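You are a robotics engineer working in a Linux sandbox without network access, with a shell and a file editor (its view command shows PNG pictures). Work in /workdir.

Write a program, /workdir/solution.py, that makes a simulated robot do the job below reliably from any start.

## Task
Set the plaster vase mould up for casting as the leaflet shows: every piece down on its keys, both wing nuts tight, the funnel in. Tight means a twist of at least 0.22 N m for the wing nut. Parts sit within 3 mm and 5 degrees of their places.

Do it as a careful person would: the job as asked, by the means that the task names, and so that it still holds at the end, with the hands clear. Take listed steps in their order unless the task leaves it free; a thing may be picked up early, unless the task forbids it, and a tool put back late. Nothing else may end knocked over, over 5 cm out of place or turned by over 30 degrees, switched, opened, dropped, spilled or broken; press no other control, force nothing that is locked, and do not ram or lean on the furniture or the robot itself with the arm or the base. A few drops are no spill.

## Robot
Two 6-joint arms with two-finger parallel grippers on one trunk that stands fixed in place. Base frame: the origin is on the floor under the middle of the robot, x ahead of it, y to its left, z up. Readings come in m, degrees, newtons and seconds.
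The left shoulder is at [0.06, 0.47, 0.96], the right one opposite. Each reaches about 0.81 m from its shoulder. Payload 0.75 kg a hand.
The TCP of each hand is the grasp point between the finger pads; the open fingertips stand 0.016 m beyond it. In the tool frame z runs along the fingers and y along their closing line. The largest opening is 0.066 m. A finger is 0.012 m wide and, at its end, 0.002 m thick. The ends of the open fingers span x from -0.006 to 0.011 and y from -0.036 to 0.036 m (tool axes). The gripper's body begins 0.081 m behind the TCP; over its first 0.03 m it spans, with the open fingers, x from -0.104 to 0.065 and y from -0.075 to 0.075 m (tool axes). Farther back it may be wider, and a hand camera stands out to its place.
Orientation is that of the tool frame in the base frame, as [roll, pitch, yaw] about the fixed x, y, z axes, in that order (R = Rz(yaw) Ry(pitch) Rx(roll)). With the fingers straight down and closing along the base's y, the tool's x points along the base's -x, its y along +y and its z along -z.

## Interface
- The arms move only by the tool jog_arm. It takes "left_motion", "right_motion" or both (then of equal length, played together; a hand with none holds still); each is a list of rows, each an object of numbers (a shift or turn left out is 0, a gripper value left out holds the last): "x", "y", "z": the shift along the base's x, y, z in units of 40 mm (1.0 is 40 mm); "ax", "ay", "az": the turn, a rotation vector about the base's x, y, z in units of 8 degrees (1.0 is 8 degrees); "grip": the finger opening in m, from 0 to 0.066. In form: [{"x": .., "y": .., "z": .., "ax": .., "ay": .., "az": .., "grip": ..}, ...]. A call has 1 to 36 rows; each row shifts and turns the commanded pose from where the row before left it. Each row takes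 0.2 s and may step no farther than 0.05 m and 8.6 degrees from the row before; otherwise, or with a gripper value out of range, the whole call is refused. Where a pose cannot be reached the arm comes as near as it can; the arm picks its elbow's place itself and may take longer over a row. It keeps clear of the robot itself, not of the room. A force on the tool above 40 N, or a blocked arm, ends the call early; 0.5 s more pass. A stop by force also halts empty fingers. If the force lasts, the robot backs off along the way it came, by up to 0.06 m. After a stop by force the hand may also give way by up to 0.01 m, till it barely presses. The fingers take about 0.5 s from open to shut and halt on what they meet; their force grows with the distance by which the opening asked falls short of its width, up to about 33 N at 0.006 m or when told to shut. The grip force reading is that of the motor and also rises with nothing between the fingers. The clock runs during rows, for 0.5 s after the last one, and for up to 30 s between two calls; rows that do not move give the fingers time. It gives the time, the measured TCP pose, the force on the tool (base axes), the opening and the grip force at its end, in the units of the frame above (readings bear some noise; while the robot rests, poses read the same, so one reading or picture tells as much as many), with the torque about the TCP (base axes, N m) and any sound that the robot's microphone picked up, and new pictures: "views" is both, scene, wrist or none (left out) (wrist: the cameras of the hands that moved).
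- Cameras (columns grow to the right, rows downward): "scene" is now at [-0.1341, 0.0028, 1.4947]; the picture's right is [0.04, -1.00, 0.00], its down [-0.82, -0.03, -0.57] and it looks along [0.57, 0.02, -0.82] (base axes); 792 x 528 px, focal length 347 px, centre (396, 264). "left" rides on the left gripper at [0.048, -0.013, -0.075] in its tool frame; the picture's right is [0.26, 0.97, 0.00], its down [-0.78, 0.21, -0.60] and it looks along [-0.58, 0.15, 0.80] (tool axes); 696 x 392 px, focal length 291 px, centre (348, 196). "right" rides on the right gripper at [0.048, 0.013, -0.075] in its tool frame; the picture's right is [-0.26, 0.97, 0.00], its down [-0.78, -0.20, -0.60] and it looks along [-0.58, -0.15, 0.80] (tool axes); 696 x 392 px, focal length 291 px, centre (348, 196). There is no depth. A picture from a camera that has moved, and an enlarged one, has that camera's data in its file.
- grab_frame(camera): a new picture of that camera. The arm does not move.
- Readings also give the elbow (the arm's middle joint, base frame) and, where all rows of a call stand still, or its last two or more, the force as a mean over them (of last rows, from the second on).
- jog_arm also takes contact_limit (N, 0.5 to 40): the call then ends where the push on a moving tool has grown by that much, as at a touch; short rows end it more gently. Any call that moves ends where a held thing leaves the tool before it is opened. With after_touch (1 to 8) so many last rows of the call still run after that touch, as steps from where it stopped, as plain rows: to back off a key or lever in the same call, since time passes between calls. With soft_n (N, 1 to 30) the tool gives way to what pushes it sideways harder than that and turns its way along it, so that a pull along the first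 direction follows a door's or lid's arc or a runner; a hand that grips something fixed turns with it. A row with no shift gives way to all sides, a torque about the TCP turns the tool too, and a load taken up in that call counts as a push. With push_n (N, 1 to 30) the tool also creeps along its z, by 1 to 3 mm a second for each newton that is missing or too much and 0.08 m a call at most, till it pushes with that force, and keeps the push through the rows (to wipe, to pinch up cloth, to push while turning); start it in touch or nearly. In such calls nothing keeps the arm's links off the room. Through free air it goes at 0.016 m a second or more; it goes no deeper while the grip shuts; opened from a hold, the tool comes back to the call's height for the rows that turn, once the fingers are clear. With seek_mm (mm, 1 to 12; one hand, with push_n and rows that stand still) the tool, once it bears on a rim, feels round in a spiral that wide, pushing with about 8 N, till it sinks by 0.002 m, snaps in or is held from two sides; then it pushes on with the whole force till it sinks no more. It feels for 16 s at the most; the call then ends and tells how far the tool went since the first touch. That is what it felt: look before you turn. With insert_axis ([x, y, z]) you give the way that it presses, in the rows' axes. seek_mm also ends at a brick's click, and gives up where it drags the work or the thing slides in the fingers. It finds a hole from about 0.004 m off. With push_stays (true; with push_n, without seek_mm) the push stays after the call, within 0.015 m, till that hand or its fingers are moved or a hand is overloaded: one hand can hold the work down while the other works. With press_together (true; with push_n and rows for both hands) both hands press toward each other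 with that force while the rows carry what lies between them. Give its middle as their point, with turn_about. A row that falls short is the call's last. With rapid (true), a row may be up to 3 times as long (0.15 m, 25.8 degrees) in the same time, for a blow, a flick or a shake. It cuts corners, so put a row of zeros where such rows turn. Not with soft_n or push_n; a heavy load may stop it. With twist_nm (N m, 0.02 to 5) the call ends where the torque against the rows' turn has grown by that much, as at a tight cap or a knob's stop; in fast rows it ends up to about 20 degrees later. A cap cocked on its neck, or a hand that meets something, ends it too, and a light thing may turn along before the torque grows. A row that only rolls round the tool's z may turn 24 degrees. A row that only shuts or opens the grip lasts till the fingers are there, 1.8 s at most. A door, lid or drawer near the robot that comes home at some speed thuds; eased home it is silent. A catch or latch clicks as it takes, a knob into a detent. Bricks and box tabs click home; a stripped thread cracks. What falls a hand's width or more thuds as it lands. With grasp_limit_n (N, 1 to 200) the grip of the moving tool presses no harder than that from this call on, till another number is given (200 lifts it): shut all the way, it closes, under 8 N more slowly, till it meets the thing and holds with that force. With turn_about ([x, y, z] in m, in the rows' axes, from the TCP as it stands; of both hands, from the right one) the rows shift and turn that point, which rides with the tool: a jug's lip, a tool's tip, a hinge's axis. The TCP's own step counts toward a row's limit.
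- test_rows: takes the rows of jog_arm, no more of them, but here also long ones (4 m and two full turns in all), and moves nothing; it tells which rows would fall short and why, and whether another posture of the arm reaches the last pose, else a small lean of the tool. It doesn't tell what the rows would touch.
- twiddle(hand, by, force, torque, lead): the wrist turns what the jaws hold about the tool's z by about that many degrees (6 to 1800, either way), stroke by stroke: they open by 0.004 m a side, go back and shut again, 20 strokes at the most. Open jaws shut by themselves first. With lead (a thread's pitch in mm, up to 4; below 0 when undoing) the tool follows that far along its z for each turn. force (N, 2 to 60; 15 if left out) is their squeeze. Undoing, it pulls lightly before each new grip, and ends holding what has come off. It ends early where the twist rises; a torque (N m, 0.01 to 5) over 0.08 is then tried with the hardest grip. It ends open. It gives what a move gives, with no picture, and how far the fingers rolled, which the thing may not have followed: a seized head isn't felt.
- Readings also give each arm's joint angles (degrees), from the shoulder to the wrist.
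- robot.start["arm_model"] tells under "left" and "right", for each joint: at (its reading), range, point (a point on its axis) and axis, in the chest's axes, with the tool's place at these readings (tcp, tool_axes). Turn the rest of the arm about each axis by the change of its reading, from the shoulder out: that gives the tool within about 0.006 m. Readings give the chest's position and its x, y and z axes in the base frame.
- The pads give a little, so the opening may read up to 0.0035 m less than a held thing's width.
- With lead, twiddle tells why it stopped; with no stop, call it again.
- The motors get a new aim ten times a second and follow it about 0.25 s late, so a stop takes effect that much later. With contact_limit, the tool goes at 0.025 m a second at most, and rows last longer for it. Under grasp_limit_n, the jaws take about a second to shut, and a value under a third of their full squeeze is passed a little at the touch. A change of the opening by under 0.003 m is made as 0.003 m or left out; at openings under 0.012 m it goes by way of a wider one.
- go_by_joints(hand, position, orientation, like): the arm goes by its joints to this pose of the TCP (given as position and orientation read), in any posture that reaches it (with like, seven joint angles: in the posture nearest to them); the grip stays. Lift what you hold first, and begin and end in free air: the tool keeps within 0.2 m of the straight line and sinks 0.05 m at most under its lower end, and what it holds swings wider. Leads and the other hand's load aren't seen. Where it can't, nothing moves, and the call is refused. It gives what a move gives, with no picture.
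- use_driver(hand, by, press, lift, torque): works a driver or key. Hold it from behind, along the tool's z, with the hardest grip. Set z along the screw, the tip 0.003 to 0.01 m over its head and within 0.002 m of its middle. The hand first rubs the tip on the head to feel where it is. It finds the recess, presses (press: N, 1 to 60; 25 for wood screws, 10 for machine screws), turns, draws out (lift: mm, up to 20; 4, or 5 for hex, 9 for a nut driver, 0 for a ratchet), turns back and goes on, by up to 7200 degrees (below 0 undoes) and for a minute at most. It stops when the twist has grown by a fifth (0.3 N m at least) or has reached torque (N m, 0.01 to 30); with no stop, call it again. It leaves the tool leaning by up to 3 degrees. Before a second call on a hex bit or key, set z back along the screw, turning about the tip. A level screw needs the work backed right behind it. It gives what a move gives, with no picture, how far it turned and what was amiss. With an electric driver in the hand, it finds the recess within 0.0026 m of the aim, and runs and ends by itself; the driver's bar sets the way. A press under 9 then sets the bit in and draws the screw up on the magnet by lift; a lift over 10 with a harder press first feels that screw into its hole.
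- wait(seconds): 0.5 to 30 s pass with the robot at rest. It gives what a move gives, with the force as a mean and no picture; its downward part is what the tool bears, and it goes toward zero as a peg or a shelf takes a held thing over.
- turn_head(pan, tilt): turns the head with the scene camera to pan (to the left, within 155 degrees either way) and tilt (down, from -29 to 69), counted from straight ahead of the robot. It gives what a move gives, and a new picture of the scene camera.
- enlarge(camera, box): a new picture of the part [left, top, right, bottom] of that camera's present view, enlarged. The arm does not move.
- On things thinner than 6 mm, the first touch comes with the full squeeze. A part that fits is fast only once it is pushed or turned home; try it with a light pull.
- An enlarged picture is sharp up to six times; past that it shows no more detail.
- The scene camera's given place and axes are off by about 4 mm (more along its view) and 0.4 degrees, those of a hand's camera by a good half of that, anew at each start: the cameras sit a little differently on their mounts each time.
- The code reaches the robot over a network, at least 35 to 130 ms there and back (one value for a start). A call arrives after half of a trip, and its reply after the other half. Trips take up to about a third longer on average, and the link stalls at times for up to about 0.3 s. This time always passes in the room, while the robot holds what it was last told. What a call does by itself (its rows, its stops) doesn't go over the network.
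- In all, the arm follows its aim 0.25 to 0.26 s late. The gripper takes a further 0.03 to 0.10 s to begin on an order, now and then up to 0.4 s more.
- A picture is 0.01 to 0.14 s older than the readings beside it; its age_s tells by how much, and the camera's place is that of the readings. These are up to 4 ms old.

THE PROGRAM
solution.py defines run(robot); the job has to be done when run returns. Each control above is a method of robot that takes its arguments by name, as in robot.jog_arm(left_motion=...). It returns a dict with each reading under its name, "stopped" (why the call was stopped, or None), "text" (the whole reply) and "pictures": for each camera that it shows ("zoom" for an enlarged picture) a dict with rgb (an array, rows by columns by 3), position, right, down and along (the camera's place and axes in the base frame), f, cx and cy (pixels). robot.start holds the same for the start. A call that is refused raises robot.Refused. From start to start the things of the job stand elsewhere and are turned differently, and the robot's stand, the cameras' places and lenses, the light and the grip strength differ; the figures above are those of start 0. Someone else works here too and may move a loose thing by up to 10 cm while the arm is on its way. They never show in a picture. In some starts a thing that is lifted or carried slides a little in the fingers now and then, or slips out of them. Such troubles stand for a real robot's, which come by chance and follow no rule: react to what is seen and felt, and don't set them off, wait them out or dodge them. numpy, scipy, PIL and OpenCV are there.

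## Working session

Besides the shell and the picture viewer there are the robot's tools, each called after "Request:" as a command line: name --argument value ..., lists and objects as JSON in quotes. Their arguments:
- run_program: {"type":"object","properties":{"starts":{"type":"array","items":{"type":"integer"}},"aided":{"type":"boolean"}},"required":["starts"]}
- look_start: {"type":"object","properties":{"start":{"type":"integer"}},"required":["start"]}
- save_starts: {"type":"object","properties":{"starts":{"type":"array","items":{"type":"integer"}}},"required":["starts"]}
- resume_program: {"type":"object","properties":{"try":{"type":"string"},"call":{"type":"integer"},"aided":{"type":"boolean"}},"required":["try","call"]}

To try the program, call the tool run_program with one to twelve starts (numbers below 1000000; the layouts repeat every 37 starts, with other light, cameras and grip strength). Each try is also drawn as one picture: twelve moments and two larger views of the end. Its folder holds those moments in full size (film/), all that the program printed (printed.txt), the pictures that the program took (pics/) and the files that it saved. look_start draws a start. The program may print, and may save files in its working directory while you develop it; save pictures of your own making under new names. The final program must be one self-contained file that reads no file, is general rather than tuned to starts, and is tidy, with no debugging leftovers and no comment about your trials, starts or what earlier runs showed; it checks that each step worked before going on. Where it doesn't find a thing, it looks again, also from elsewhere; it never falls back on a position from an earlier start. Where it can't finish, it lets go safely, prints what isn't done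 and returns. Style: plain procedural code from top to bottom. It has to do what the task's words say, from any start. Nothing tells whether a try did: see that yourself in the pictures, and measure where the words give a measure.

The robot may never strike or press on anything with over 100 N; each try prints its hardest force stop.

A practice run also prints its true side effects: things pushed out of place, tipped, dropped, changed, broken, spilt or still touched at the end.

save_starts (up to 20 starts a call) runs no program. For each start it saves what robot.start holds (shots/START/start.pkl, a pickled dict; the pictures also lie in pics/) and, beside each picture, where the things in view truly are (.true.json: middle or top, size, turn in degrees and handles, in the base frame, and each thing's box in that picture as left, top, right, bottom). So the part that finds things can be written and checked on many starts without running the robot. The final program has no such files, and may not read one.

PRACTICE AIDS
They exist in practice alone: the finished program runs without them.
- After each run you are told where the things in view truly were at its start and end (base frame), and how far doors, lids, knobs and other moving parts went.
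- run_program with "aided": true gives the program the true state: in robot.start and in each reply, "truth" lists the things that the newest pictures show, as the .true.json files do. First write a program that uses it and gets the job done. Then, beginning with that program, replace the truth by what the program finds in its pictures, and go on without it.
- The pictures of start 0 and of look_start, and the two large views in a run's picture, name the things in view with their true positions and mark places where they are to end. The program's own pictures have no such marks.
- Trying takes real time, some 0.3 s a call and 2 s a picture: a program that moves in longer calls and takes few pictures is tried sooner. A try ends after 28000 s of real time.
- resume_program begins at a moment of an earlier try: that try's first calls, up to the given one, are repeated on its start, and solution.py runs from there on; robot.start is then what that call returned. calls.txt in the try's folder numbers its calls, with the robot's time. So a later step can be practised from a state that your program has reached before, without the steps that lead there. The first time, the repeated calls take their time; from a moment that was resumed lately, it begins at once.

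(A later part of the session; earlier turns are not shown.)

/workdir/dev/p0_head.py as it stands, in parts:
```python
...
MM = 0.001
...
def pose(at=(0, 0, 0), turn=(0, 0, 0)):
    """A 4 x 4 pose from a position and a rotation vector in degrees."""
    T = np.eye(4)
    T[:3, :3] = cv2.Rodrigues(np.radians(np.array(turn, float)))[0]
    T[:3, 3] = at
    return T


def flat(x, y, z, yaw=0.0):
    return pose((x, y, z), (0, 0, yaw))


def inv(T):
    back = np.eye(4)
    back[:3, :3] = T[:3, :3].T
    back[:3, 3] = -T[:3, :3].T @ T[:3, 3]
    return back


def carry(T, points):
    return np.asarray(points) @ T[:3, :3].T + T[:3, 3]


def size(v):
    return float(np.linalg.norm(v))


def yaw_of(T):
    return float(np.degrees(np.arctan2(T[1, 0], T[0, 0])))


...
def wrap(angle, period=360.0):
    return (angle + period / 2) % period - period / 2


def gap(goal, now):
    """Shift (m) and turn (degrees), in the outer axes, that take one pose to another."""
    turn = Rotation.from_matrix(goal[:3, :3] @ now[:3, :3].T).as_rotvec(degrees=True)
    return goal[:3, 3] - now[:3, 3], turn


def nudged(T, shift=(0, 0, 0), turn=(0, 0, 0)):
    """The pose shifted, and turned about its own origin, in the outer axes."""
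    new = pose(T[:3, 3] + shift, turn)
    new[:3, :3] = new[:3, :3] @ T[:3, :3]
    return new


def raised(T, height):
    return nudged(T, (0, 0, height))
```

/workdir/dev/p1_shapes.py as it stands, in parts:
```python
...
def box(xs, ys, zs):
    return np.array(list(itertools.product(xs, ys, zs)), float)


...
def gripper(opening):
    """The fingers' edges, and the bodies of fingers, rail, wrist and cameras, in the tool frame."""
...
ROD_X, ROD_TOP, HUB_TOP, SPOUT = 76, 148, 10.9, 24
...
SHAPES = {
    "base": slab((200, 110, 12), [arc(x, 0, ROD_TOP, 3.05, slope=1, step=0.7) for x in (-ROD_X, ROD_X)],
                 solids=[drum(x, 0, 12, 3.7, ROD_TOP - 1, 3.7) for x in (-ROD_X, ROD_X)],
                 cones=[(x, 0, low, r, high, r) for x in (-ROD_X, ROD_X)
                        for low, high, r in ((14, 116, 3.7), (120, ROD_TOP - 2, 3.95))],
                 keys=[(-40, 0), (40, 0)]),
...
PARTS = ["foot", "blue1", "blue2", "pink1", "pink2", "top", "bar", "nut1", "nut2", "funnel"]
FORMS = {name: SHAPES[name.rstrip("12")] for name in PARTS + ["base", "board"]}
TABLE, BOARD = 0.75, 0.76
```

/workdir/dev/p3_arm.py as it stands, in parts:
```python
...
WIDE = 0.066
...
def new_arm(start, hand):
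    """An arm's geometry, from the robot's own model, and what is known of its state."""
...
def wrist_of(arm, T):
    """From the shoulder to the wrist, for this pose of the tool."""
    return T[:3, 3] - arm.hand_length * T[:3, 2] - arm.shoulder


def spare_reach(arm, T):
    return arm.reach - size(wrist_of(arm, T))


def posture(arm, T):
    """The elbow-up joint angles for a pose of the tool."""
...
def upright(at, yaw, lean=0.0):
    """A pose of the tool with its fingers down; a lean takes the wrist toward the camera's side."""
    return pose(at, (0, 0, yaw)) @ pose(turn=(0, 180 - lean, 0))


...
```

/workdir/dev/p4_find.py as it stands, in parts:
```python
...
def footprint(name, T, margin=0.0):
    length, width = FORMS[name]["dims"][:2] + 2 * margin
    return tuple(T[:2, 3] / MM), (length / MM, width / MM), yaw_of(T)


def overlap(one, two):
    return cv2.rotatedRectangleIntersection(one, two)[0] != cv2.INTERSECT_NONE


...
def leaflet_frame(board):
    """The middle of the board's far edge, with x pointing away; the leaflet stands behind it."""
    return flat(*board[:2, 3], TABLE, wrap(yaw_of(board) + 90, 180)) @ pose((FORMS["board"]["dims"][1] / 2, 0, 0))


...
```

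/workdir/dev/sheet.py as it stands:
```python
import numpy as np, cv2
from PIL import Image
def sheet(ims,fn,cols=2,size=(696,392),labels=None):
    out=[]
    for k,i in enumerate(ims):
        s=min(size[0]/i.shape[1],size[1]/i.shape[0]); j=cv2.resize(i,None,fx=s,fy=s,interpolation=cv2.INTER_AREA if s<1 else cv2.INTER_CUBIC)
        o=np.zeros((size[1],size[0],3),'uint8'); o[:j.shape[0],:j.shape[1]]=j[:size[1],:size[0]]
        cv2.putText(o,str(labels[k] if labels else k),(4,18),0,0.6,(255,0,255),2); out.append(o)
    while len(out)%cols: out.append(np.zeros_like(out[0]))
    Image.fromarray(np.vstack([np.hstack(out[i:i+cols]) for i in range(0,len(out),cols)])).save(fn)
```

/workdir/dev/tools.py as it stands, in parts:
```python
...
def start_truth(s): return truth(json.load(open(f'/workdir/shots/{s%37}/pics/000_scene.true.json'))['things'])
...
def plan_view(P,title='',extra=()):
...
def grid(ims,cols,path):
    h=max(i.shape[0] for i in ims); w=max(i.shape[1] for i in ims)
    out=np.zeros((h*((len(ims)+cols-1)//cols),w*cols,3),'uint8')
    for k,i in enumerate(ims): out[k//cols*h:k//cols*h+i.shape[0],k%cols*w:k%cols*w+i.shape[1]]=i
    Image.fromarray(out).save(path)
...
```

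View /tmp/layouts.png

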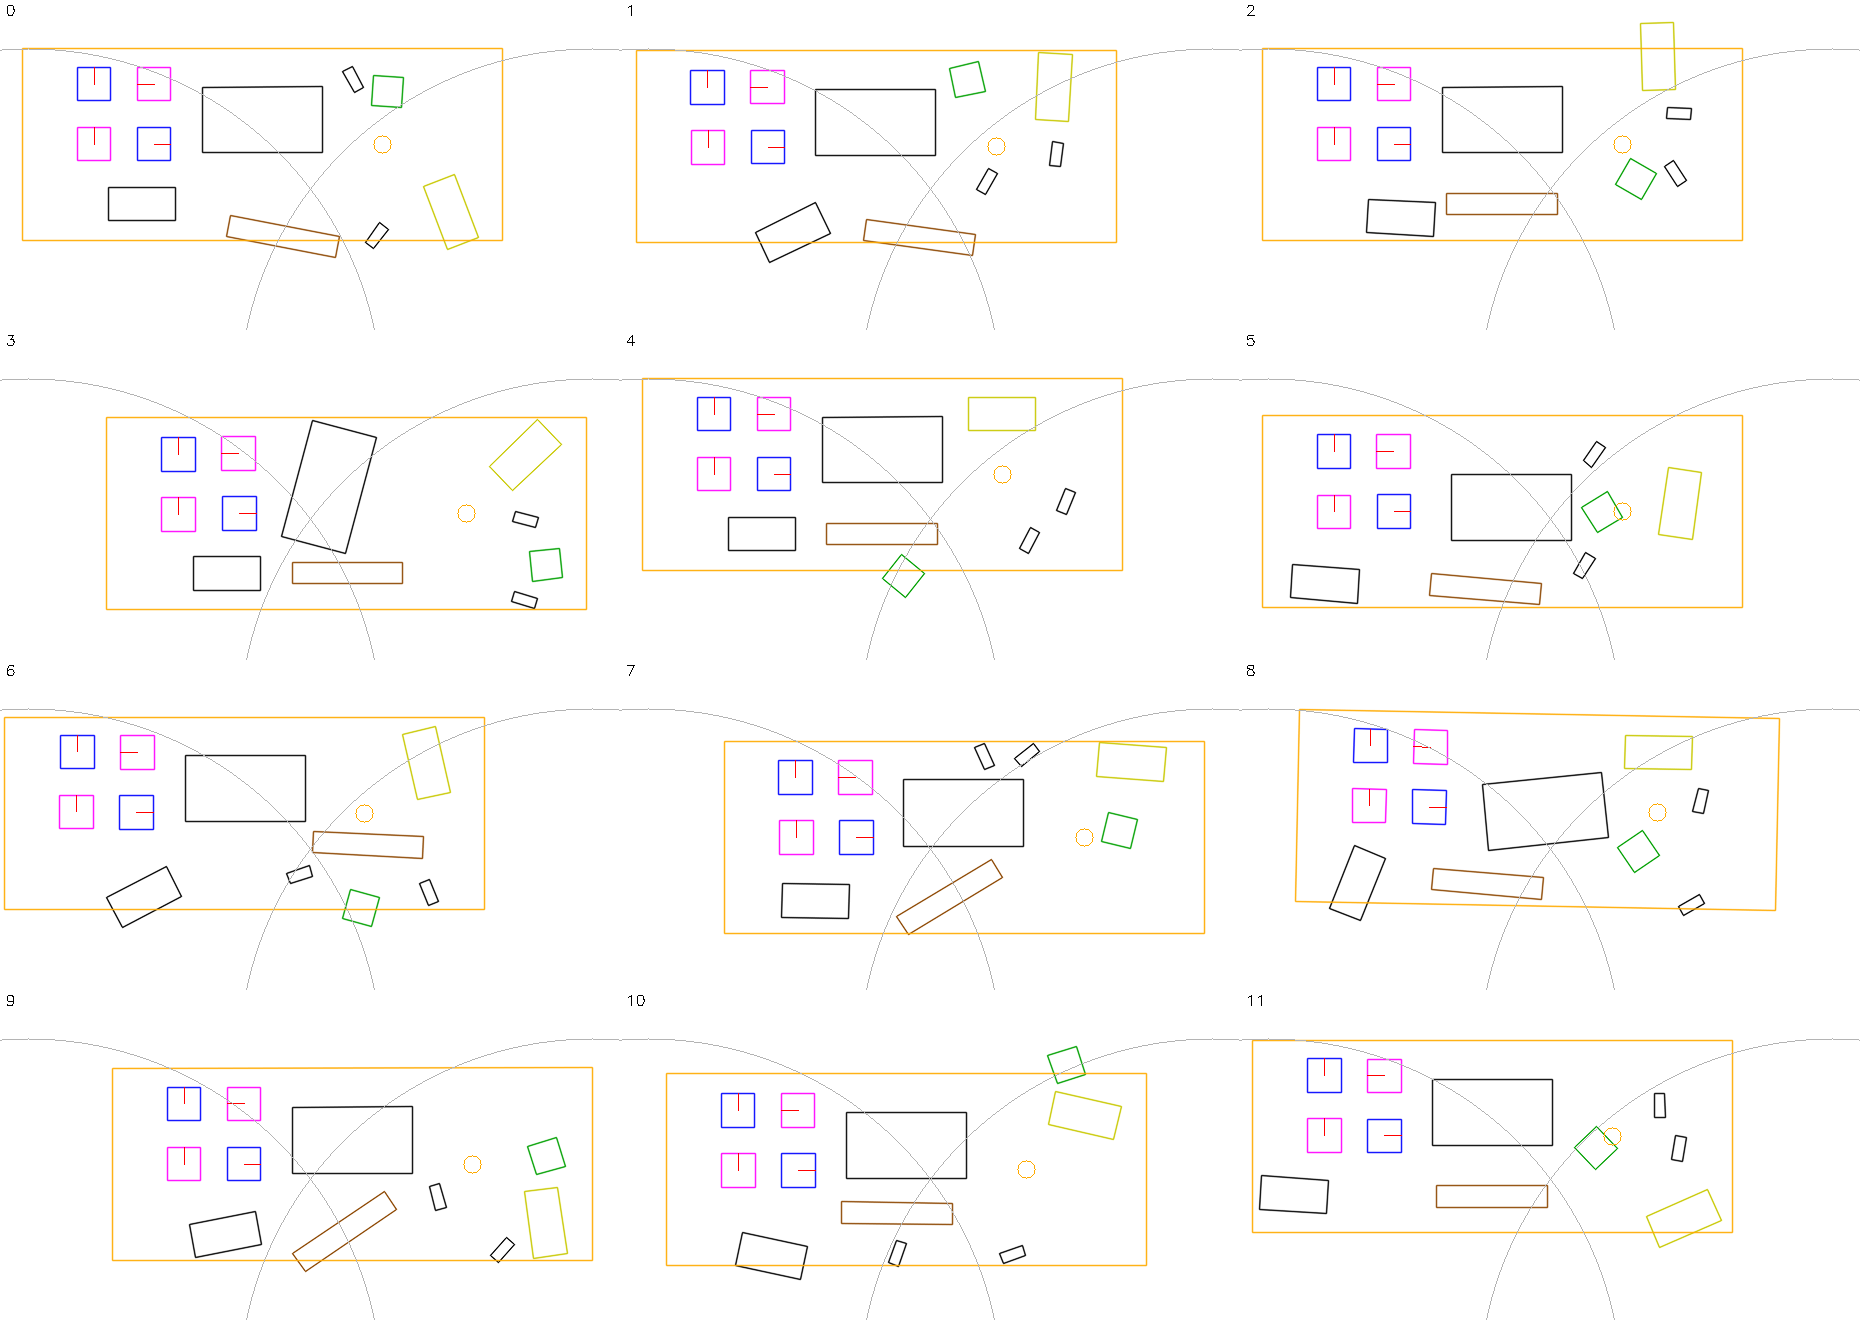

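```bash
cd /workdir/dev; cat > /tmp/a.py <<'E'
exec(open('/workdir/dev/tools.py').read())
d=pickle.load(open('/workdir/runs/006_start0/survey.pkl','rb'))
for p in (d['full'],d['tiles'][0],d['zooms'][0]): print({k:(v.shape if k=='rgb' else v) for k,v in p.items()})
st=pickle.load(open('/workdir/shots/0/start.pkl','rb'))
a=new_arm(st,'left'); print(a.limits,a.shoulder,a.told_mount)
print({k:len(v['skin']) for k,v in SHAPES.items()})
for s in range(12):
    st=pickle.load(open(f'/workdir/shots/{s}/start.pkl','rb')); print(s,st['left_position'],st['right_position'],st['chest position'],st['pictures']['scene']['position'])
E
python3 /tmp/a.py
```

```text
{'position': array([-0.1311, -0.0001,  1.4984]), 'right': array([-0.0016, -1.    ,  0.    ]), 'down': array([-0.7884,  0.0013, -0.6151]), 'along': array([ 0.6151, -0.001 , -0.7884]), 'f': 346.6, 'cx': 396.0, 'cy': 264.0, 'age_s': 0.034, 'rgb': (528, 792, 3)}
{'position': array([-0.1311, -0.0001,  1.4984]), 'right': array([-0.0016, -1.    ,  0.    ]), 'down': array([-0.7884,  0.0013, -0.6151]), 'along': array([ 0.6151, -0.001 , -0.7884]), 'f': 1271.0, 'cx': 830.5, 'cy': 271.3, 'age_s': 0.034, 'rgb': (528, 792, 3)}
{'position': array([-0.1311, -0.0001,  1.4984]), 'right': array([-0.0016, -1.    ,  0.    ]), 'down': array([-0.7884,  0.0013, -0.6152]), 'along': array([ 0.6152, -0.001 , -0.7884]), 'f': 2079.8, 'cx': 582.0, 'cy': 522.0, 'age_s': 0.029, 'rgb': (528, 792, 3)}
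[[-175.  175.]
 [-104.   70.]
 [   2.  178.]
 [-175.  175.]
 [-105.  126.]
 [-175.  175.]] [0.06   0.4701 0.96  ] [[ 0.2572 -0.7753 -0.5768  0.0483]
 [ 0.9664  0.2053  0.1549 -0.0122]
 [-0.0017 -0.5973  0.802  -0.0754]
 [ 0.      0.      0.      1.    ]]
{'base': 666, 'foot': 260, 'blue': 169, 'pink': 165, 'top': 209, 'bar': 281, 'nut': 144, 'funnel': 184, 'board': 2722}
0 [0.3758, 0.181, 0.9947] [0.2646, -0.1155, 1.0828] [0.0, 0.0001, 0.96] [-0.1341  0.0028  1.4947]
1 [0.3111, 0.1663, 1.0672] [0.34, -0.0919, 1.004] [0.0001, 0.0, 0.9601] [-0.1359  0.0283  1.4994]
2 [0.318, 0.1544, 1.0571] [0.3773, -0.1757, 0.9988] [-0.0, -0.0, 0.9598] [-0.1291 -0.0073  1.5017]
3 [0.3508, 0.0299, 0.9736] [0.3443, -0.2365, 1.0539] [-0.0001, 0.0001, 0.9599] [-0.139  -0.0317  1.4974]
4 [0.3677, 0.1976, 1.0131] [0.3396, -0.0932, 0.9739] [0.0001, 0.0, 0.96] [-0.1269  0.0024  1.5047]
5 [0.3115, 0.1673, 1.0835] [0.2678, -0.1065, 1.0706] [0.0, 0.0003, 0.9603] [-0.1356 -0.0043  1.4931]
6 [0.3639, 0.2049, 1.0223] [0.335, -0.1074, 1.0189] [0.0, 0.0, 0.9601] [-0.1294  0.0046  1.5011]
7 [0.3484, 0.0499, 0.9732] [0.3887, -0.281, 1.0804] [0.0002, -0.0001, 0.9601] [-0.1294  0.0144  1.5028]
8 [0.3319, 0.1205, 1.0351] [0.3561, -0.2172, 1.0528] [0.0001, -0.0, 0.9599] [-0.1343 -0.0009  1.4945]
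9 [0.3448, 0.072, 1.0103] [0.4556, -0.3908, 1.0038] [-0.0, -0.0, 0.96] [-0.1298 -0.0063  1.4988]
10 [0.3265, 0.1338, 1.0168] [0.2621, -0.1212, 1.0675] [-0.0001, -0.0002, 0.9599] [-0.1346  0.0081  1.4946]
11 [0.3588, 0.2141, 1.0606] [0.3199, -0.1485, 1.0403] [0.0, -0.0, 0.9603] [-0.1308  0.0068  1.4995]
```

```bash
cd /workdir/dev; cat > p5_plan.py <<'E'


# ---------------------------------------------------------------- planning
# A hold is the tool's pose in the frame of the thing it grips; a way is (cost, arm, hold).

SEATS = {"foot": (0, 12), "blue": (28, 30), "pink": (28, 66), "top": (0, 102), "bar": (0, 118),
         "nut": (ROD_X, 130), "funnel": (0, 106)}
GRIPS = {  # the pinch's height, its offsets along the thing, and the hand's yaws
    "foot": [(11, range(-40, 41, 10), (0, 180))], "top": [(10, range(-40, 41, 10), (0, 180))],
    "blue": [(25, (-10, 0, 10), (0, 180))], "pink": [(25, (-10, 0, 10), (0, 180))],
    "bar": [(8.5, range(-40, 41, 20), (0, 180))], "funnel": [(47, [0], range(0, 360, 30))],
    "nut": [(6, [0], (0, 180)), (14, [0], (90, 270))]}
PINCH = pose((0.0035, 0, 0.013))
NUT_HOLDS = [upright((0, 0, 0.018), yaw) @ pose((-0.001, 0, 0)) for yaw in (0, 180)]


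def kind_of(name):
    return name.rstrip("12")


def near(one, two, distance):
    return size(one[:3, 3] - two[:3, 3]) < distance


def seat_of(poses, name):
    """Where a part belongs. Of two like parts the left one takes the left seat, if both are free."""
    x, z = SEATS[kind_of(name)]
    seats = [poses["base"] @ flat(0, 0, 0, yaw) @ pose((x * MM, 0, z * MM)) for yaw in (0, 180)]
    twins = [poses[other] for other in poses if other != name and kind_of(other) == kind_of(name)]
    for seat, other in (seats, seats[::-1]):
        if near(poses[name], seat, 0.03) or any(near(twin, other, 0.03) for twin in twins):
            return seat
    leftmost = all(poses[name][1, 3] >= twin[1, 3] for twin in twins)
    return (max if leftmost else min)(seats, key=lambda seat: seat[1, 3])


def foresee(poses, base, name):
    """The poses as they will be when this part's turn comes."""
    poses = poses | {"base": base}
    return poses | {other: seat_of(poses, other) for other in PARTS[:PARTS.index(name)] if other in poses}


def obstacles(poses, floor, skip=None):
    """What a hand has to keep off: points of the things above a floor, the floor, and the leaflet."""
    points = np.vstack([carry(T, FORMS[name]["skin"]) for name, T in poses.items() if name in FORMS and name != skip])
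    return SimpleNamespace(points=points[points[:, 2] > floor + 0.003], floor=floor,
                           leaflet=inv(leaflet_frame(poses["board"])))


def loaded(opening, name, hold):
    """The bodies of the gripper and of the thing that it holds, in the tool frame."""
    hand, thing = gripper(opening), FORMS[name]
    return {"solids": hand["solids"] + [planes @ hold for planes in thing["solids"]],
            "corners": np.vstack([hand["corners"], carry(inv(hold), thing["corners"])])}


def clearance(arm, T, body, room):
    """How far a hand and its forearm keep from the things, the leaflet and the robot's deck,
    and how far from the floor."""
    own, forearm, corners = carry(inv(T), room.points), wrist_of(arm, T), carry(T, body["corners"])
    gaps = [(planes[:, :3] @ own.T + planes[:, 3:]).max(axis=0).min(initial=1) for planes in body["solids"]]
    along = np.clip((room.points - arm.shoulder) @ forearm / (forearm @ forearm), 0, 1)
    gaps.append(np.linalg.norm(room.points - arm.shoulder - np.outer(along, forearm), axis=1).min(initial=1) - 0.04)
    x, y, z = carry(room.leaflet, corners).T
    gaps.append(np.maximum(0.02 + 0.56 * np.maximum(z, 0.08) - x, np.abs(y) - 0.3).min())
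    gaps.append(np.maximum(corners[:, 0] - 0.19, corners[:, 2] - 0.84).min())
    return min(gaps), corners[:, 2].min() - room.floor


def width_at(name, hold):
    return float(np.ptp(carry(inv(hold), FORMS[name]["corners"])[:, 1]))


def opening_for(name, hold):
    return min(WIDE, round(width_at(name, hold) + 0.024, 3))


def strain(arm, T, opening, room):
    """The cost of a pose of the tool; infinite if it can't be taken."""
    spare = min(spare_reach(arm, T), spare_reach(arm, raised(T, 0.03)))
    if spare < 0.006:
        return np.inf
    free, height = clearance(arm, T, gripper(opening), room)
    if free < 0.004 or height < 0.001:
        return np.inf
    angles = posture(arm, T)
    if np.any(np.abs(angles - arm.limits.mean(axis=1)) > np.ptp(arm.limits, axis=1) / 2 - 10) or angles[4] < 15:
        return np.inf
    return max(0, 0.02 - spare) / 0.005 + max(0, 0.014 - free) / 0.003 + (angles[5] / 150) ** 4


def workable(poses, name, T, ways):
    """Those of the ways that can be taken with the thing at T, with their strain added, best first."""
    floor = carry(T, FORMS[name]["corners"])[:, 2].min()
    room = obstacles(poses | {name: T}, floor, name if name != "base" else None)
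    rated = [(cost + strain(arm, T @ hold, opening_for(name, hold), room), arm, hold) for cost, arm, hold in ways]
    return sorted((way for way in rated if way[0] < np.inf), key=lambda way: way[0])


def all_ways(arms, name):
    return [((lean / 20) ** 2 + (x / 25) ** 2 + (height == 14), arm, upright((x * MM, 0, height * MM), yaw, lean) @ inv(PINCH))
            for height, offsets, yaws in GRIPS[kind_of(name)]
            for x, yaw, lean, arm in itertools.product(offsets, yaws, range(-30, 41, 10), arms)]


def seating_plans(arms, poses, name):
    """All (way, seat) by which the part could be set on its seat, whatever its present place."""
    turning = kind_of(name) == "nut"
    ways = [(0, arm, hold) for arm in arms for hold in NUT_HOLDS] if turning else all_ways(arms, name)
    step = 30 if turning else max(FORMS[name]["period"], 60)
    seats = [seat_of(poses, name) @ flat(0, 0, 0, yaw) for yaw in range(0, 360, step)]
    return [(way, seat) for seat in seats for way in workable(poses, name, seat, ways)]


def best_plan(poses, name, T, plans):
    """The cheapest of the (way, goal) plans by which the part can be picked up at T, or None."""
    best = {}
    for way, goal in sorted(plans, key=lambda plan: -plan[0][0]):
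        best[way[1].name, id(way[2])] = way, goal
    ways = workable(poses, name, T, [way for way, _ in best.values()])
    return (ways[0], best[ways[0][1].name, id(ways[0][2])][1]) if ways else None


def on_board(poses, name, T):
    """How far the thing's corners keep inside the board's edges."""
    corners = carry(inv(poses["board"]) @ T, FORMS[name]["corners"])
    return (FORMS["board"]["dims"][:2] / 2 - np.abs(corners[:, :2])).min()


def ring_place(poses):
    return tuple(carry(poses["board"], (0.2, 0, 0))[:2] / MM), (30, 30), 0


def lane(poses, target):
    """The footprints that the base sweeps on its way to the target."""
    shift, turn = gap(target, poses["base"])
    return [footprint("base", nudged(poses["base"], share * shift, share * turn), 0.012)
            for share in np.linspace(0, 1, 5)]


def in_lane(name, T, places):
    return any(overlap(footprint(name, T), place) for place in places)


def ferry_plan(arms, poses, name, target):
    """A (way, goal) that takes a part to a free spot from which it can be seated later, with the base
    at its target; or else to one from which the other hand can take it on."""
    future, places = foresee(poses, target, name), lane(poses, target)
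    plans, ways = seating_plans(arms, future, name), workable(poses, name, poses[name], all_ways(arms, name))
    wanted = [arm for arm in arms if any(way[1] is arm for way, _ in plans)]
    direct = [way for way in ways if any(way[1] is arm for arm in wanted)]
    taken = [footprint(other, T) for other, T in poses.items() if other in FORMS and other not in (name, "board")]
    taken.append(ring_place(poses))
    spots = []
    for x, y, yaw in itertools.product(np.arange(-0.36, 0.37, 0.02), np.arange(-0.14, 0.15, 0.02), range(0, 360, 45)):
        T = poses["board"] @ flat(x, y, BOARD - TABLE, yaw)
        if on_board(poses, name, T) < 0.005 or near(T, poses[name], 0.02):
            continue
        crowded = sum(any(overlap(footprint(name, T, margin), place) for place in taken) for margin in (0.012, 0.03))
        blocking = in_lane(name, T, places)
        if crowded < 2 and not (direct and blocking):
            away = min((size(T[:2, 3] - arm.shoulder[:2]) for arm in wanted), default=0)
            spots.append((max(away, 0.54) + 0.2 * size(T[:3, 3] - poses[name][:3, 3]) + 0.04 * (crowded + blocking), T))
    found = []
    for rank, T in sorted(spots, key=lambda spot: spot[0])[:600]:
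        onward = workable(poses, name, T, (direct or ways)[:24])
        plan = best_plan(future, name, T, plans) if onward and direct else None
        if onward and (plan or not direct):
            found.append((rank + 0.01 * (onward[0][0] + (plan[0][0] if plan else 0)), onward[0], T))
        if len(found) == 12:
            break
    return min(found, key=lambda plan: plan[0])[1:] if found else None


def base_margin(arms, poses, T):
    """The reach to spare, with the fingers straight down, over the rods and seats of a base at T."""
    halves = [poses[name][1, 3] for name in PARTS[1:5] if name in poses] or [0.0]
    setter = arms[0] if np.mean(halves) >= 0 else arms[1]
    rods = [max(spare_reach(arm, upright(point, 0)) for arm in arms) - 0.014
            for point in carry(T, box((-ROD_X, ROD_X), [0], [165]) * MM)]
    seats = [spare_reach(setter, upright(point, 0)) - 0.008 for point in carry(T, box((-28, 28), [0], [130]) * MM)]
    return min(rods + seats)


def base_target(arms, poses):
    """The place on the board where the arms can work on the base and least has to be cleared for it."""
    now, options = poses["base"], []
    for x, y, turn in itertools.product(np.arange(0.28, 0.5, 0.01), np.arange(-0.1, 0.12, 0.01), range(-80, 81, 20)):
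        T = flat(x, y, BOARD, yaw_of(now) + turn)
        inside = on_board(poses, "base", T)
        if inside > -0.03:
            cost = 400 * max(0, 0.012 - base_margin(arms, poses, T)) + 200 * max(0, 0.003 - inside)
            options.append((cost + 5 * size(T[:3, 3] - now[:3, 3]) + abs(turn) / 40, T))
    rated = []
    for cost, T in sorted(options, key=lambda option: option[0])[:200]:
        places = lane(poses, T)
        cost += sum(in_lane(name, poses[name], places) for name in PARTS if name in poses)
        rated.append((cost + 100 * any(overlap(ring_place(poses), place) for place in places), T))
    return min(rated, key=lambda option: option[0])[1]


def rod_plan(arms, poses, target):
    """A way for each arm to grip a rod, and a goal toward the target that both can draw the base to."""
    shift, turn = gap(target, poses["base"])
    for share in (1, 0.5, 0.25):
        goal, pairs = nudged(poses["base"], share * shift, share * turn), []
        for end in (1, -1):
            pair = []
            for arm in arms:
                holds = [upright((end * arm.side * ROD_X * MM, 0, 0.07), yaw, lean) @ pose((-0.003, 0, -0.004))
                         for yaw in range(0, 360, 15) for lean in (35, 45)]
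                ways = [(5 * hold[2, 2] + 5, arm, hold) for hold in holds if end * arm.side * hold[0, 2] < 0.2]
                pair += workable(poses, "base", goal, workable(poses, "base", poses["base"], ways))[:1]
            if len(pair) == 2:
                pairs.append(pair)
        if pairs:
            return min(pairs, key=lambda pair: pair[0][0] + pair[1][0]), goal
    return None


def first_to_clear(arms, poses, target):
    """The first part that lies in the base's way, or that could not be seated from where it is."""
    parts, places = [name for name in PARTS if name in poses], lane(poses, target)
    for name in parts:
        if not near(target, poses["base"], 0.001) and in_lane(name, poses[name], places):
            return name
    for name in parts:
        future = foresee(poses, target, name)
        if not best_plan(future, name, poses[name], seating_plans(arms, future, name)):
            return name
    return None
E
cat > t_plan.py <<'E'
exec(open('/workdir/dev/tools.py').read())
def desc(way):
    c,arm,h=way; p=(h@PINCH)
    lean=np.degrees(np.arcsin(h[2,0])); 
    return f"{arm.name[0]} c{c:.1f} x{p[0,3]*1000:.0f} yaw{wrap(np.degrees(np.arctan2(-h[0,1],h[1,1]))):.0f} l{-lean:.0f}"
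def simulate(s,P,verbose=True):
    st=pickle.load(open(f'/workdir/shots/{s%12}/start.pkl','rb')); arms=[new_arm(st,h) for h in('left','right')]
    P0=dict(P); log=[]; t0=time.time(); ok=True
    for it in range(12):
        target=P['base'] if base_margin(arms,P,P['base'])>-0.003 else base_target(arms,P)
        name=first_to_clear(arms,P,target)
        if name:
            plan=ferry_plan(arms,P,name,target)
            if not plan: log.append('NO FERRY '+name); ok=False; break
            log.append(f'F:{name}[{desc(plan[0])}]'); P[name]=plan[1]
        elif target is not P['base']:
            plan=rod_plan(arms,P,target)
            if not plan: log.append('NO RODS'); ok=False; break
            log.append(f'slide{plan[1][:2,3].round(2)}{yaw_of(plan[1]):.0f} m{base_margin(arms,P,plan[1])*1000:.0f} c{plan[0][0][0]:.1f},{plan[0][1][0]:.1f}'); P['base']=plan[1]
        else: break
    else: ok=False
    P1=dict(P)
    for name in PARTS:
        plan=best_plan(P,name,P[name],seating_plans(arms,P,name))
        if not plan: log.append('NO '+name); ok=False; P[name]=seat_of(P,name); continue
        log.append(f'{name}[{desc(plan[0])}]'); P[name]=plan[1]
    if verbose or not ok: print(s,ok,round(time.time()-t0),'s',' '.join(log))
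    return plan_view(P0,str(s),[(n+'*',T) for n,T in P1.items() if not near(T,P0[n],.001)]),ok
if __name__=='__main__':
    ss=[int(a) for a in sys.argv[1:]] or range(12)
    grid([simulate(s,start_truth(s))[0] for s in ss],3,'/tmp/plans.png')
E
python3 t_plan.py 0 3 9
```

```text
0 False 4 s F:bar[l c0.3 x0 yaw0 l10] NO FERRY nut1 NO foot blue1[l c4.3 x-10 yaw-180 l-20] blue2[l c3.6 x-10 yaw0 l-10] NO pink1 pink2[l c0.7 x0 yaw0 l-10] NO top bar[l c1.5 x0 yaw0 l-20] NO nut1 NO nut2 NO funnel
3 True 20 s F:blue1[l c0.2 x-10 yaw0 l0] F:bar[r c1.7 x20 yaw-180 l10] F:nut1[r c1.0 x0 yaw90 l0] F:nut1[l c0.3 x0 yaw0 l10] slide[ 0.43 -0.01]15 m-65 c0.9,0.9 F:pink1[l c0.4 x0 yaw-180 l10] slide[0.41 0.03]55 m12 c0.9,1.0 foot[l c3.9 x40 yaw0 l20] blue1[l c0.2 x0 yaw0 l0] blue2[l c2.0 x0 yaw0 l0] pink1[l c0.1 x0 yaw-180 l0] pink2[l c0.3 x0 yaw0 l10] top[r c0.7 x10 yaw-180 l10] bar[r c0.9 x20 yaw-180 l10] nut1[l c0.0 x-2 yaw0 l0] nut2[r c2.9 x2 yaw-180 l0] funnel[r c1.0 x0 yaw-150 l20]
9 True 19 s F:blue1[l c0.3 x0 yaw0 l10] F:bar[r c0.1 x0 yaw-180 l0] F:nut2[r c0.3 x0 yaw-180 l10] F:foot[l c2.7 x-10 yaw-180 l0] F:pink1[l c1.0 x0 yaw-180 l20] F:nut2[l c0.0 x0 yaw0 l0] slide[0.4  0.04]-90 m13 c0.9,0.9 foot[l c6.9 x-20 yaw-180 l10] blue1[l c0.7 x0 yaw0 l0] blue2[l c0.0 x0 yaw0 l0] pink1[r c1.0 x0 yaw0 l-10] pink2[l c0.8 x0 yaw0 l0] top[r c1.6 x20 yaw-180 l10] bar[r c1.2 x0 yaw-180 l20] nut1[r c0.1 x-2 yaw0 l0] nut2[l c0.0 x-2 yaw0 l0] funnel[r c1.0 x0 yaw150 l20]
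```

```bash
cd /workdir/dev; cat > /tmp/a.py <<'E'
__name__='x'
exec(open('/workdir/dev/t_plan.py').read())
st=pickle.load(open(f'/workdir/shots/0/start.pkl','rb')); arms=[new_arm(st,h) for h in('left','right')]
P=start_truth(0); name='nut1'; T=P[name]
room=obstacles(P,BOARD,name); P2=dict(P); del P2['funnel']; room2=obstacles(P2,BOARD,name)
for w in all_ways(arms,name):
    c,arm,h=w; Tt=T@h
    if spare_reach(arm,Tt)>-0.01: print(desc(w),round(spare_reach(arm,Tt),3),np.round(clearance(arm,Tt,gripper(opening_for(name,h)),room),4),np.round(clearance(arm,Tt,gripper(opening_for(name,h)),room2),4),posture(arm,Tt).round())
E
python3 /tmp/a.py
```

```text
r c1.0 x0 yaw0 l20 0.005 [-0.0093  0.0005] [0.019  0.0005] [37. 71. 27. -3. 63.  9.]
r c2.2 x0 yaw0 l30 0.039 [-0.011  -0.0003] [ 0.019  -0.0003] [38. 59. 53. -7. 39. 13.]
r c4.0 x0 yaw0 l40 0.069 [-0.0121 -0.0009] [ 0.0117 -0.0009] [ 38.  55.  66. -17.  20.  24.]
r c2.2 x0 yaw-180 l-30 0.045 [-0.0117  0.0002] [0.019  0.0002] [  38.   58.   56.   -7.   37. -166.]
r c1.0 x0 yaw-180 l-20 0.012 [-0.0111  0.0008] [0.019  0.0008] [  37.   67.   34.   -3.   59. -170.]
```

```bash
cd /workdir/dev; python3 - <<'E'
s=open('p5_plan.py').read()
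s=s.replace('"nut": [(6, [0], (0, 180))','"nut": [(7.5, [0], (0, 180))')
s=s.replace('if free < 0.004 or height < 0.001:','if free < 0.004 or height < 0.0005:')
s=s.replace('''def ferry_plan(arms, poses, name, target):
    """A (way, goal) that takes a part to a free spot from which it can be seated later, with the base
    at its target; or else to one from which the other hand can take it on."""
    future, places = foresee(poses, target, name), lane(poses, target)
''','''def ferry_plan(arms, poses, name, target, places):
    """A (way, goal) that takes a part to a free spot, off the given places, from which it can be seated
    with the base at its target; or else to one from which the other hand can take it on."""
    future = foresee(poses, target, name)
''')
s=s.replace('''def base_margin(''','''def clearing_plan(arms, poses, name, target):
    """A (part, way, goal) that ferries this part, or else a neighbour that is in the hand's way."""
    loose = [part for part in PARTS if part in poses and poses[part][2, 3] < BOARD + 0.008]
    for part in sorted(loose, key=lambda part: size(poses[part][:3, 3] - poses[name][:3, 3]))[:3]:
        places = lane(poses, target) + [footprint(name, poses[name], 0.08)] * (part != name)
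        plan = ferry_plan(arms, poses, part, target, places)
        if plan:
            return part, *plan
    return None


def base_margin(''')
open('p5_plan.py','w').write(s)
s=open('t_plan.py').read()
s=s.replace("plan=ferry_plan(arms,P,name,target)","plan=clearing_plan(arms,P,name,target)").replace("log.append(f'F:{name}[{desc(plan[0])}]'); P[name]=plan[1]","log.append(f'F:{plan[0]}[{desc(plan[1])}]'); P[plan[0]]=plan[2]")
open('t_plan.py','w').write(s)
E
OMP_NUM_THREADS=1 python3 t_plan.py
```

```text
0 True 19 s F:bar[l c0.3 x0 yaw0 l10] F:funnel[r c1.0 x0 yaw30 l20] F:nut1[r c2.3 x0 yaw0 l30] F:nut1[l c0.8 x0 yaw-180 l0] F:nut2[l c2.6 x0 yaw0 l30] slide[0.4  0.11]-90 m15 c1.0,0.9 foot[l c4.4 x-20 yaw-180 l10] blue1[l c0.0 x0 yaw0 l0] blue2[l c0.6 x0 yaw0 l0] pink1[l c0.3 x0 yaw0 l0] pink2[l c0.6 x0 yaw0 l0] top[r c5.5 x10 yaw-180 l40] bar[l c0.8 x20 yaw0 l0] nut1[l c0.0 x2 yaw-180 l0] nut2[l c0.1 x-2 yaw0 l0] funnel[r c3.9 x0 yaw30 l30]
1 True 11 s F:bar[r c0.0 x0 yaw-180 l0] F:nut1[l c8.0 x0 yaw-180 l40] slide[0.4  0.04]-90 m13 c0.9,0.9 foot[l c3.8 x40 yaw0 l20] blue1[l c0.0 x0 yaw0 l0] blue2[l c0.7 x0 yaw0 l0] pink1[l c0.5 x-10 yaw0 l0] pink2[l c0.7 x0 yaw0 l0] top[r c1.0 x0 yaw0 l20] bar[r c1.1 x0 yaw-180 l20] nut1[l c0.0 x2 yaw-180 l0] nut2[r c0.0 x-2 yaw0 l0] funnel[r c2.3 x0 yaw120 l30]
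2 True 13 s F:bar[l c0.3 x0 yaw0 l10] F:nut2[r c1.2 x0 yaw90 l0] F:nut2[l c0.0 x0 yaw0 l0] slide[0.4  0.04]-90 m13 c0.9,0.9 foot[l c3.9 x-20 yaw-180 l10] blue1[l c0.0 x0 yaw0 l0] blue2[l c0.7 x0 yaw0 l0] pink1[l c0.5 x-10 yaw0 l0] pink2[l c0.7 x0 yaw0 l0] top[r c1.2 x10 yaw-180 l20] bar[l c0.0 x0 yaw0 l0] nut1[r c0.0 x-2 yaw0 l0] nut2[l c0.0 x-2 yaw0 l0] funnel[r c1.0 x0 yaw-30 l20]
3 True 23 s F:blue1[l c0.2 x-10 yaw0 l0] F:bar[r c1.7 x20 yaw-180 l10] F:nut1[r c1.0 x0 yaw90 l0] F:nut1[l c0.3 x0 yaw0 l10] slide[ 0.43 -0.01]15 m-65 c0.9,0.9 F:pink1[l c0.4 x0 yaw-180 l10] slide[0.41 0.03]55 m12 c0.9,1.0 foot[l c3.9 x40 yaw0 l20] blue1[l c0.2 x0 yaw0 l0] blue2[l c2.0 x0 yaw0 l0] pink1[l c0.1 x0 yaw-180 l0] pink2[l c0.3 x0 yaw0 l10] top[r c0.7 x10 yaw-180 l10] bar[r c0.9 x20 yaw-180 l10] nut1[l c0.0 x-2 yaw0 l0] nut2[r c2.9 x2 yaw-180 l0] funnel[r c1.0 x0 yaw-150 l20]
4 True 19 s F:bar[l c0.9 x-20 yaw0 l10] F:funnel[r c0.0 x0 yaw30 l0] F:nut1[r c0.0 x0 yaw0 l0] F:nut1[l c0.7 x0 yaw-180 l0] F:nut2[r c0.0 x0 yaw0 l0] F:nut2[l c0.1 x0 yaw-180 l0] slide[0.4  0.11]-90 m15 c1.0,0.9 foot[l c4.4 x-20 yaw-180 l10] blue1[l c0.0 x0 yaw0 l0] blue2[l c0.6 x0 yaw0 l0] pink1[l c0.3 x0 yaw0 l0] pink2[l c0.6 x0 yaw0 l0] top[r c4.5 x30 yaw0 l-30] bar[l c0.0 x0 yaw0 l0] nut1[l c0.0 x2 yaw-180 l0] nut2[l c0.1 x2 yaw-180 l0] funnel[l c1.3 x0 yaw-180 l-20]
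5 True 14 s F:nut1[r c1.6 x0 yaw-90 l10] F:nut1[l c1.0 x0 yaw90 l0] F:nut2[l c0.3 x0 yaw-180 l10] slide[0.4  0.11]-90 m15 c1.0,0.9 foot[l c4.0 x-20 yaw-180 l10] blue1[l c1.8 x10 yaw0 l20] blue2[l c0.6 x0 yaw0 l0] pink1[l c0.3 x0 yaw0 l0] pink2[l c0.6 x0 yaw0 l0] top[r c3.1 x-10 yaw-180 l-30] bar[r c6.4 x40 yaw-180 l30] nut1[l c0.0 x2 yaw-180 l0] nut2[l c0.0 x2 yaw-180 l0] funnel[r c3.9 x0 yaw30 l30]
6 True 19 s F:bar[r c2.6 x-40 yaw0 l0] F:nut1[r c1.0 x0 yaw-180 l20] F:nut1[l c0.0 x0 yaw0 l0] F:nut2[l c0.0 x0 yaw-180 l0] F:nut1[l c0.1 x0 yaw0 l0] slide[0.39 0.1 ]-90 m13 c1.0,0.9 foot[l c4.9 x30 yaw0 l20] blue1[l c0.0 x0 yaw0 l0] blue2[l c0.7 x0 yaw0 l0] pink1[l c0.3 x0 yaw0 l0] pink2[l c0.7 x0 yaw0 l0] top[r c2.3 x0 yaw0 l30] bar[r c3.1 x-20 yaw0 l30] nut1[l c0.1 x-2 yaw0 l0] nut2[l c0.0 x2 yaw-180 l0] funnel[l c0.3 x0 yaw-150 l10]
7 True 19 s F:blue1[l c0.0 x0 yaw0 l0] F:bar[r c0.0 x0 yaw0 l0] F:nut1[r c3.0 x0 yaw-90 l10] F:nut2[r c4.3 x0 yaw-180 l20] F:nut2[l c0.1 x0 yaw0 l0] slide[0.37 0.02]-90 m14 c1.0,0.9 foot[l c3.9 x-40 yaw-180 l20] blue1[l c0.9 x0 yaw0 l0] blue2[l c0.0 x0 yaw0 l0] pink1[l c2.2 x10 yaw-180 l0] pink2[l c0.8 x0 yaw0 l0] top[r c0.3 x0 yaw0 l10] bar[r c0.3 x0 yaw0 l10] nut1[r c0.0 x2 yaw-180 l0] nut2[l c0.0 x-2 yaw0 l0] funnel[r c0.3 x0 yaw30 l10]
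8 True 15 s F:bar[l c2.8 x0 yaw0 l10] F:pink1[l c0.3 x0 yaw-180 l10] F:nut1[r c0.1 x0 yaw0 l0] F:nut1[l c0.6 x0 yaw-180 l0] slide[0.39 0.04]96 m17 c1.0,0.9 foot[l c3.9 x-20 yaw-180 l10] blue1[l c0.0 x0 yaw0 l0] blue2[l c0.9 x0 yaw0 l0] pink1[l c0.5 x0 yaw0 l0] pink2[l c0.9 x0 yaw0 l0] top[r c1.1 x0 yaw-180 l20] bar[l c0.0 x0 yaw0 l0] nut1[l c0.0 x2 yaw-180 l0] nut2[r c0.0 x-2 yaw0 l0] funnel[r c1.0 x0 yaw30 l20]
9 True 20 s F:blue1[l c0.3 x0 yaw0 l10] F:bar[r c0.1 x0 yaw-180 l0] F:nut2[r c0.3 x0 yaw-180 l10] F:foot[l c2.7 x-10 yaw-180 l0] F:pink1[l c1.0 x0 yaw-180 l20] F:nut2[l c0.0 x0 yaw0 l0] slide[0.4  0.04]-90 m13 c0.9,0.9 foot[l c6.9 x-20 yaw-180 l10] blue1[l c0.7 x0 yaw0 l0] blue2[l c0.0 x0 yaw0 l0] pink1[r c1.0 x0 yaw0 l-10] pink2[l c0.8 x0 yaw0 l0] top[r c1.6 x20 yaw-180 l10] bar[r c1.2 x0 yaw-180 l20] nut1[r c0.1 x-2 yaw0 l0] nut2[l c0.0 x-2 yaw0 l0] funnel[r c1.0 x0 yaw150 l20]
10 True 10 s F:bar[l c1.8 x20 yaw-180 l10] slide[0.4  0.04]-90 m13 c0.9,0.9 foot[l c3.9 x-20 yaw-180 l10] blue1[l c0.9 x0 yaw0 l10] blue2[l c0.7 x0 yaw0 l0] pink1[l c0.6 x-10 yaw0 l0] pink2[l c0.7 x0 yaw0 l0] top[r c1.1 x0 yaw-180 l20] bar[l c0.0 x0 yaw-180 l0] nut1[l c1.7 x-2 yaw0 l0] nut2[r c0.0 x-2 yaw0 l0] funnel[r c1.0 x0 yaw30 l20]
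11 True 16 s F:bar[l c2.8 x0 yaw0 l10] F:nut1[r c0.0 x0 yaw-180 l0] F:nut2[r c0.3 x0 yaw-180 l10] F:nut2[l c0.1 x0 yaw0 l0] slide[0.4  0.11]-90 m15 c1.0,0.9 foot[l c4.1 x20 yaw0 l10] blue1[l c0.0 x0 yaw0 l0] blue2[l c0.6 x0 yaw0 l0] pink1[l c0.3 x0 yaw0 l0] pink2[l c0.6 x0 yaw0 l0] top[r c3.1 x-10 yaw-180 l-30] bar[l c0.0 x0 yaw0 l0] nut1[l c2.0 x-2 yaw0 l0] nut2[l c0.8 x2 yaw-180 l0] funnel[r c3.9 x0 yaw-90 l30]
```

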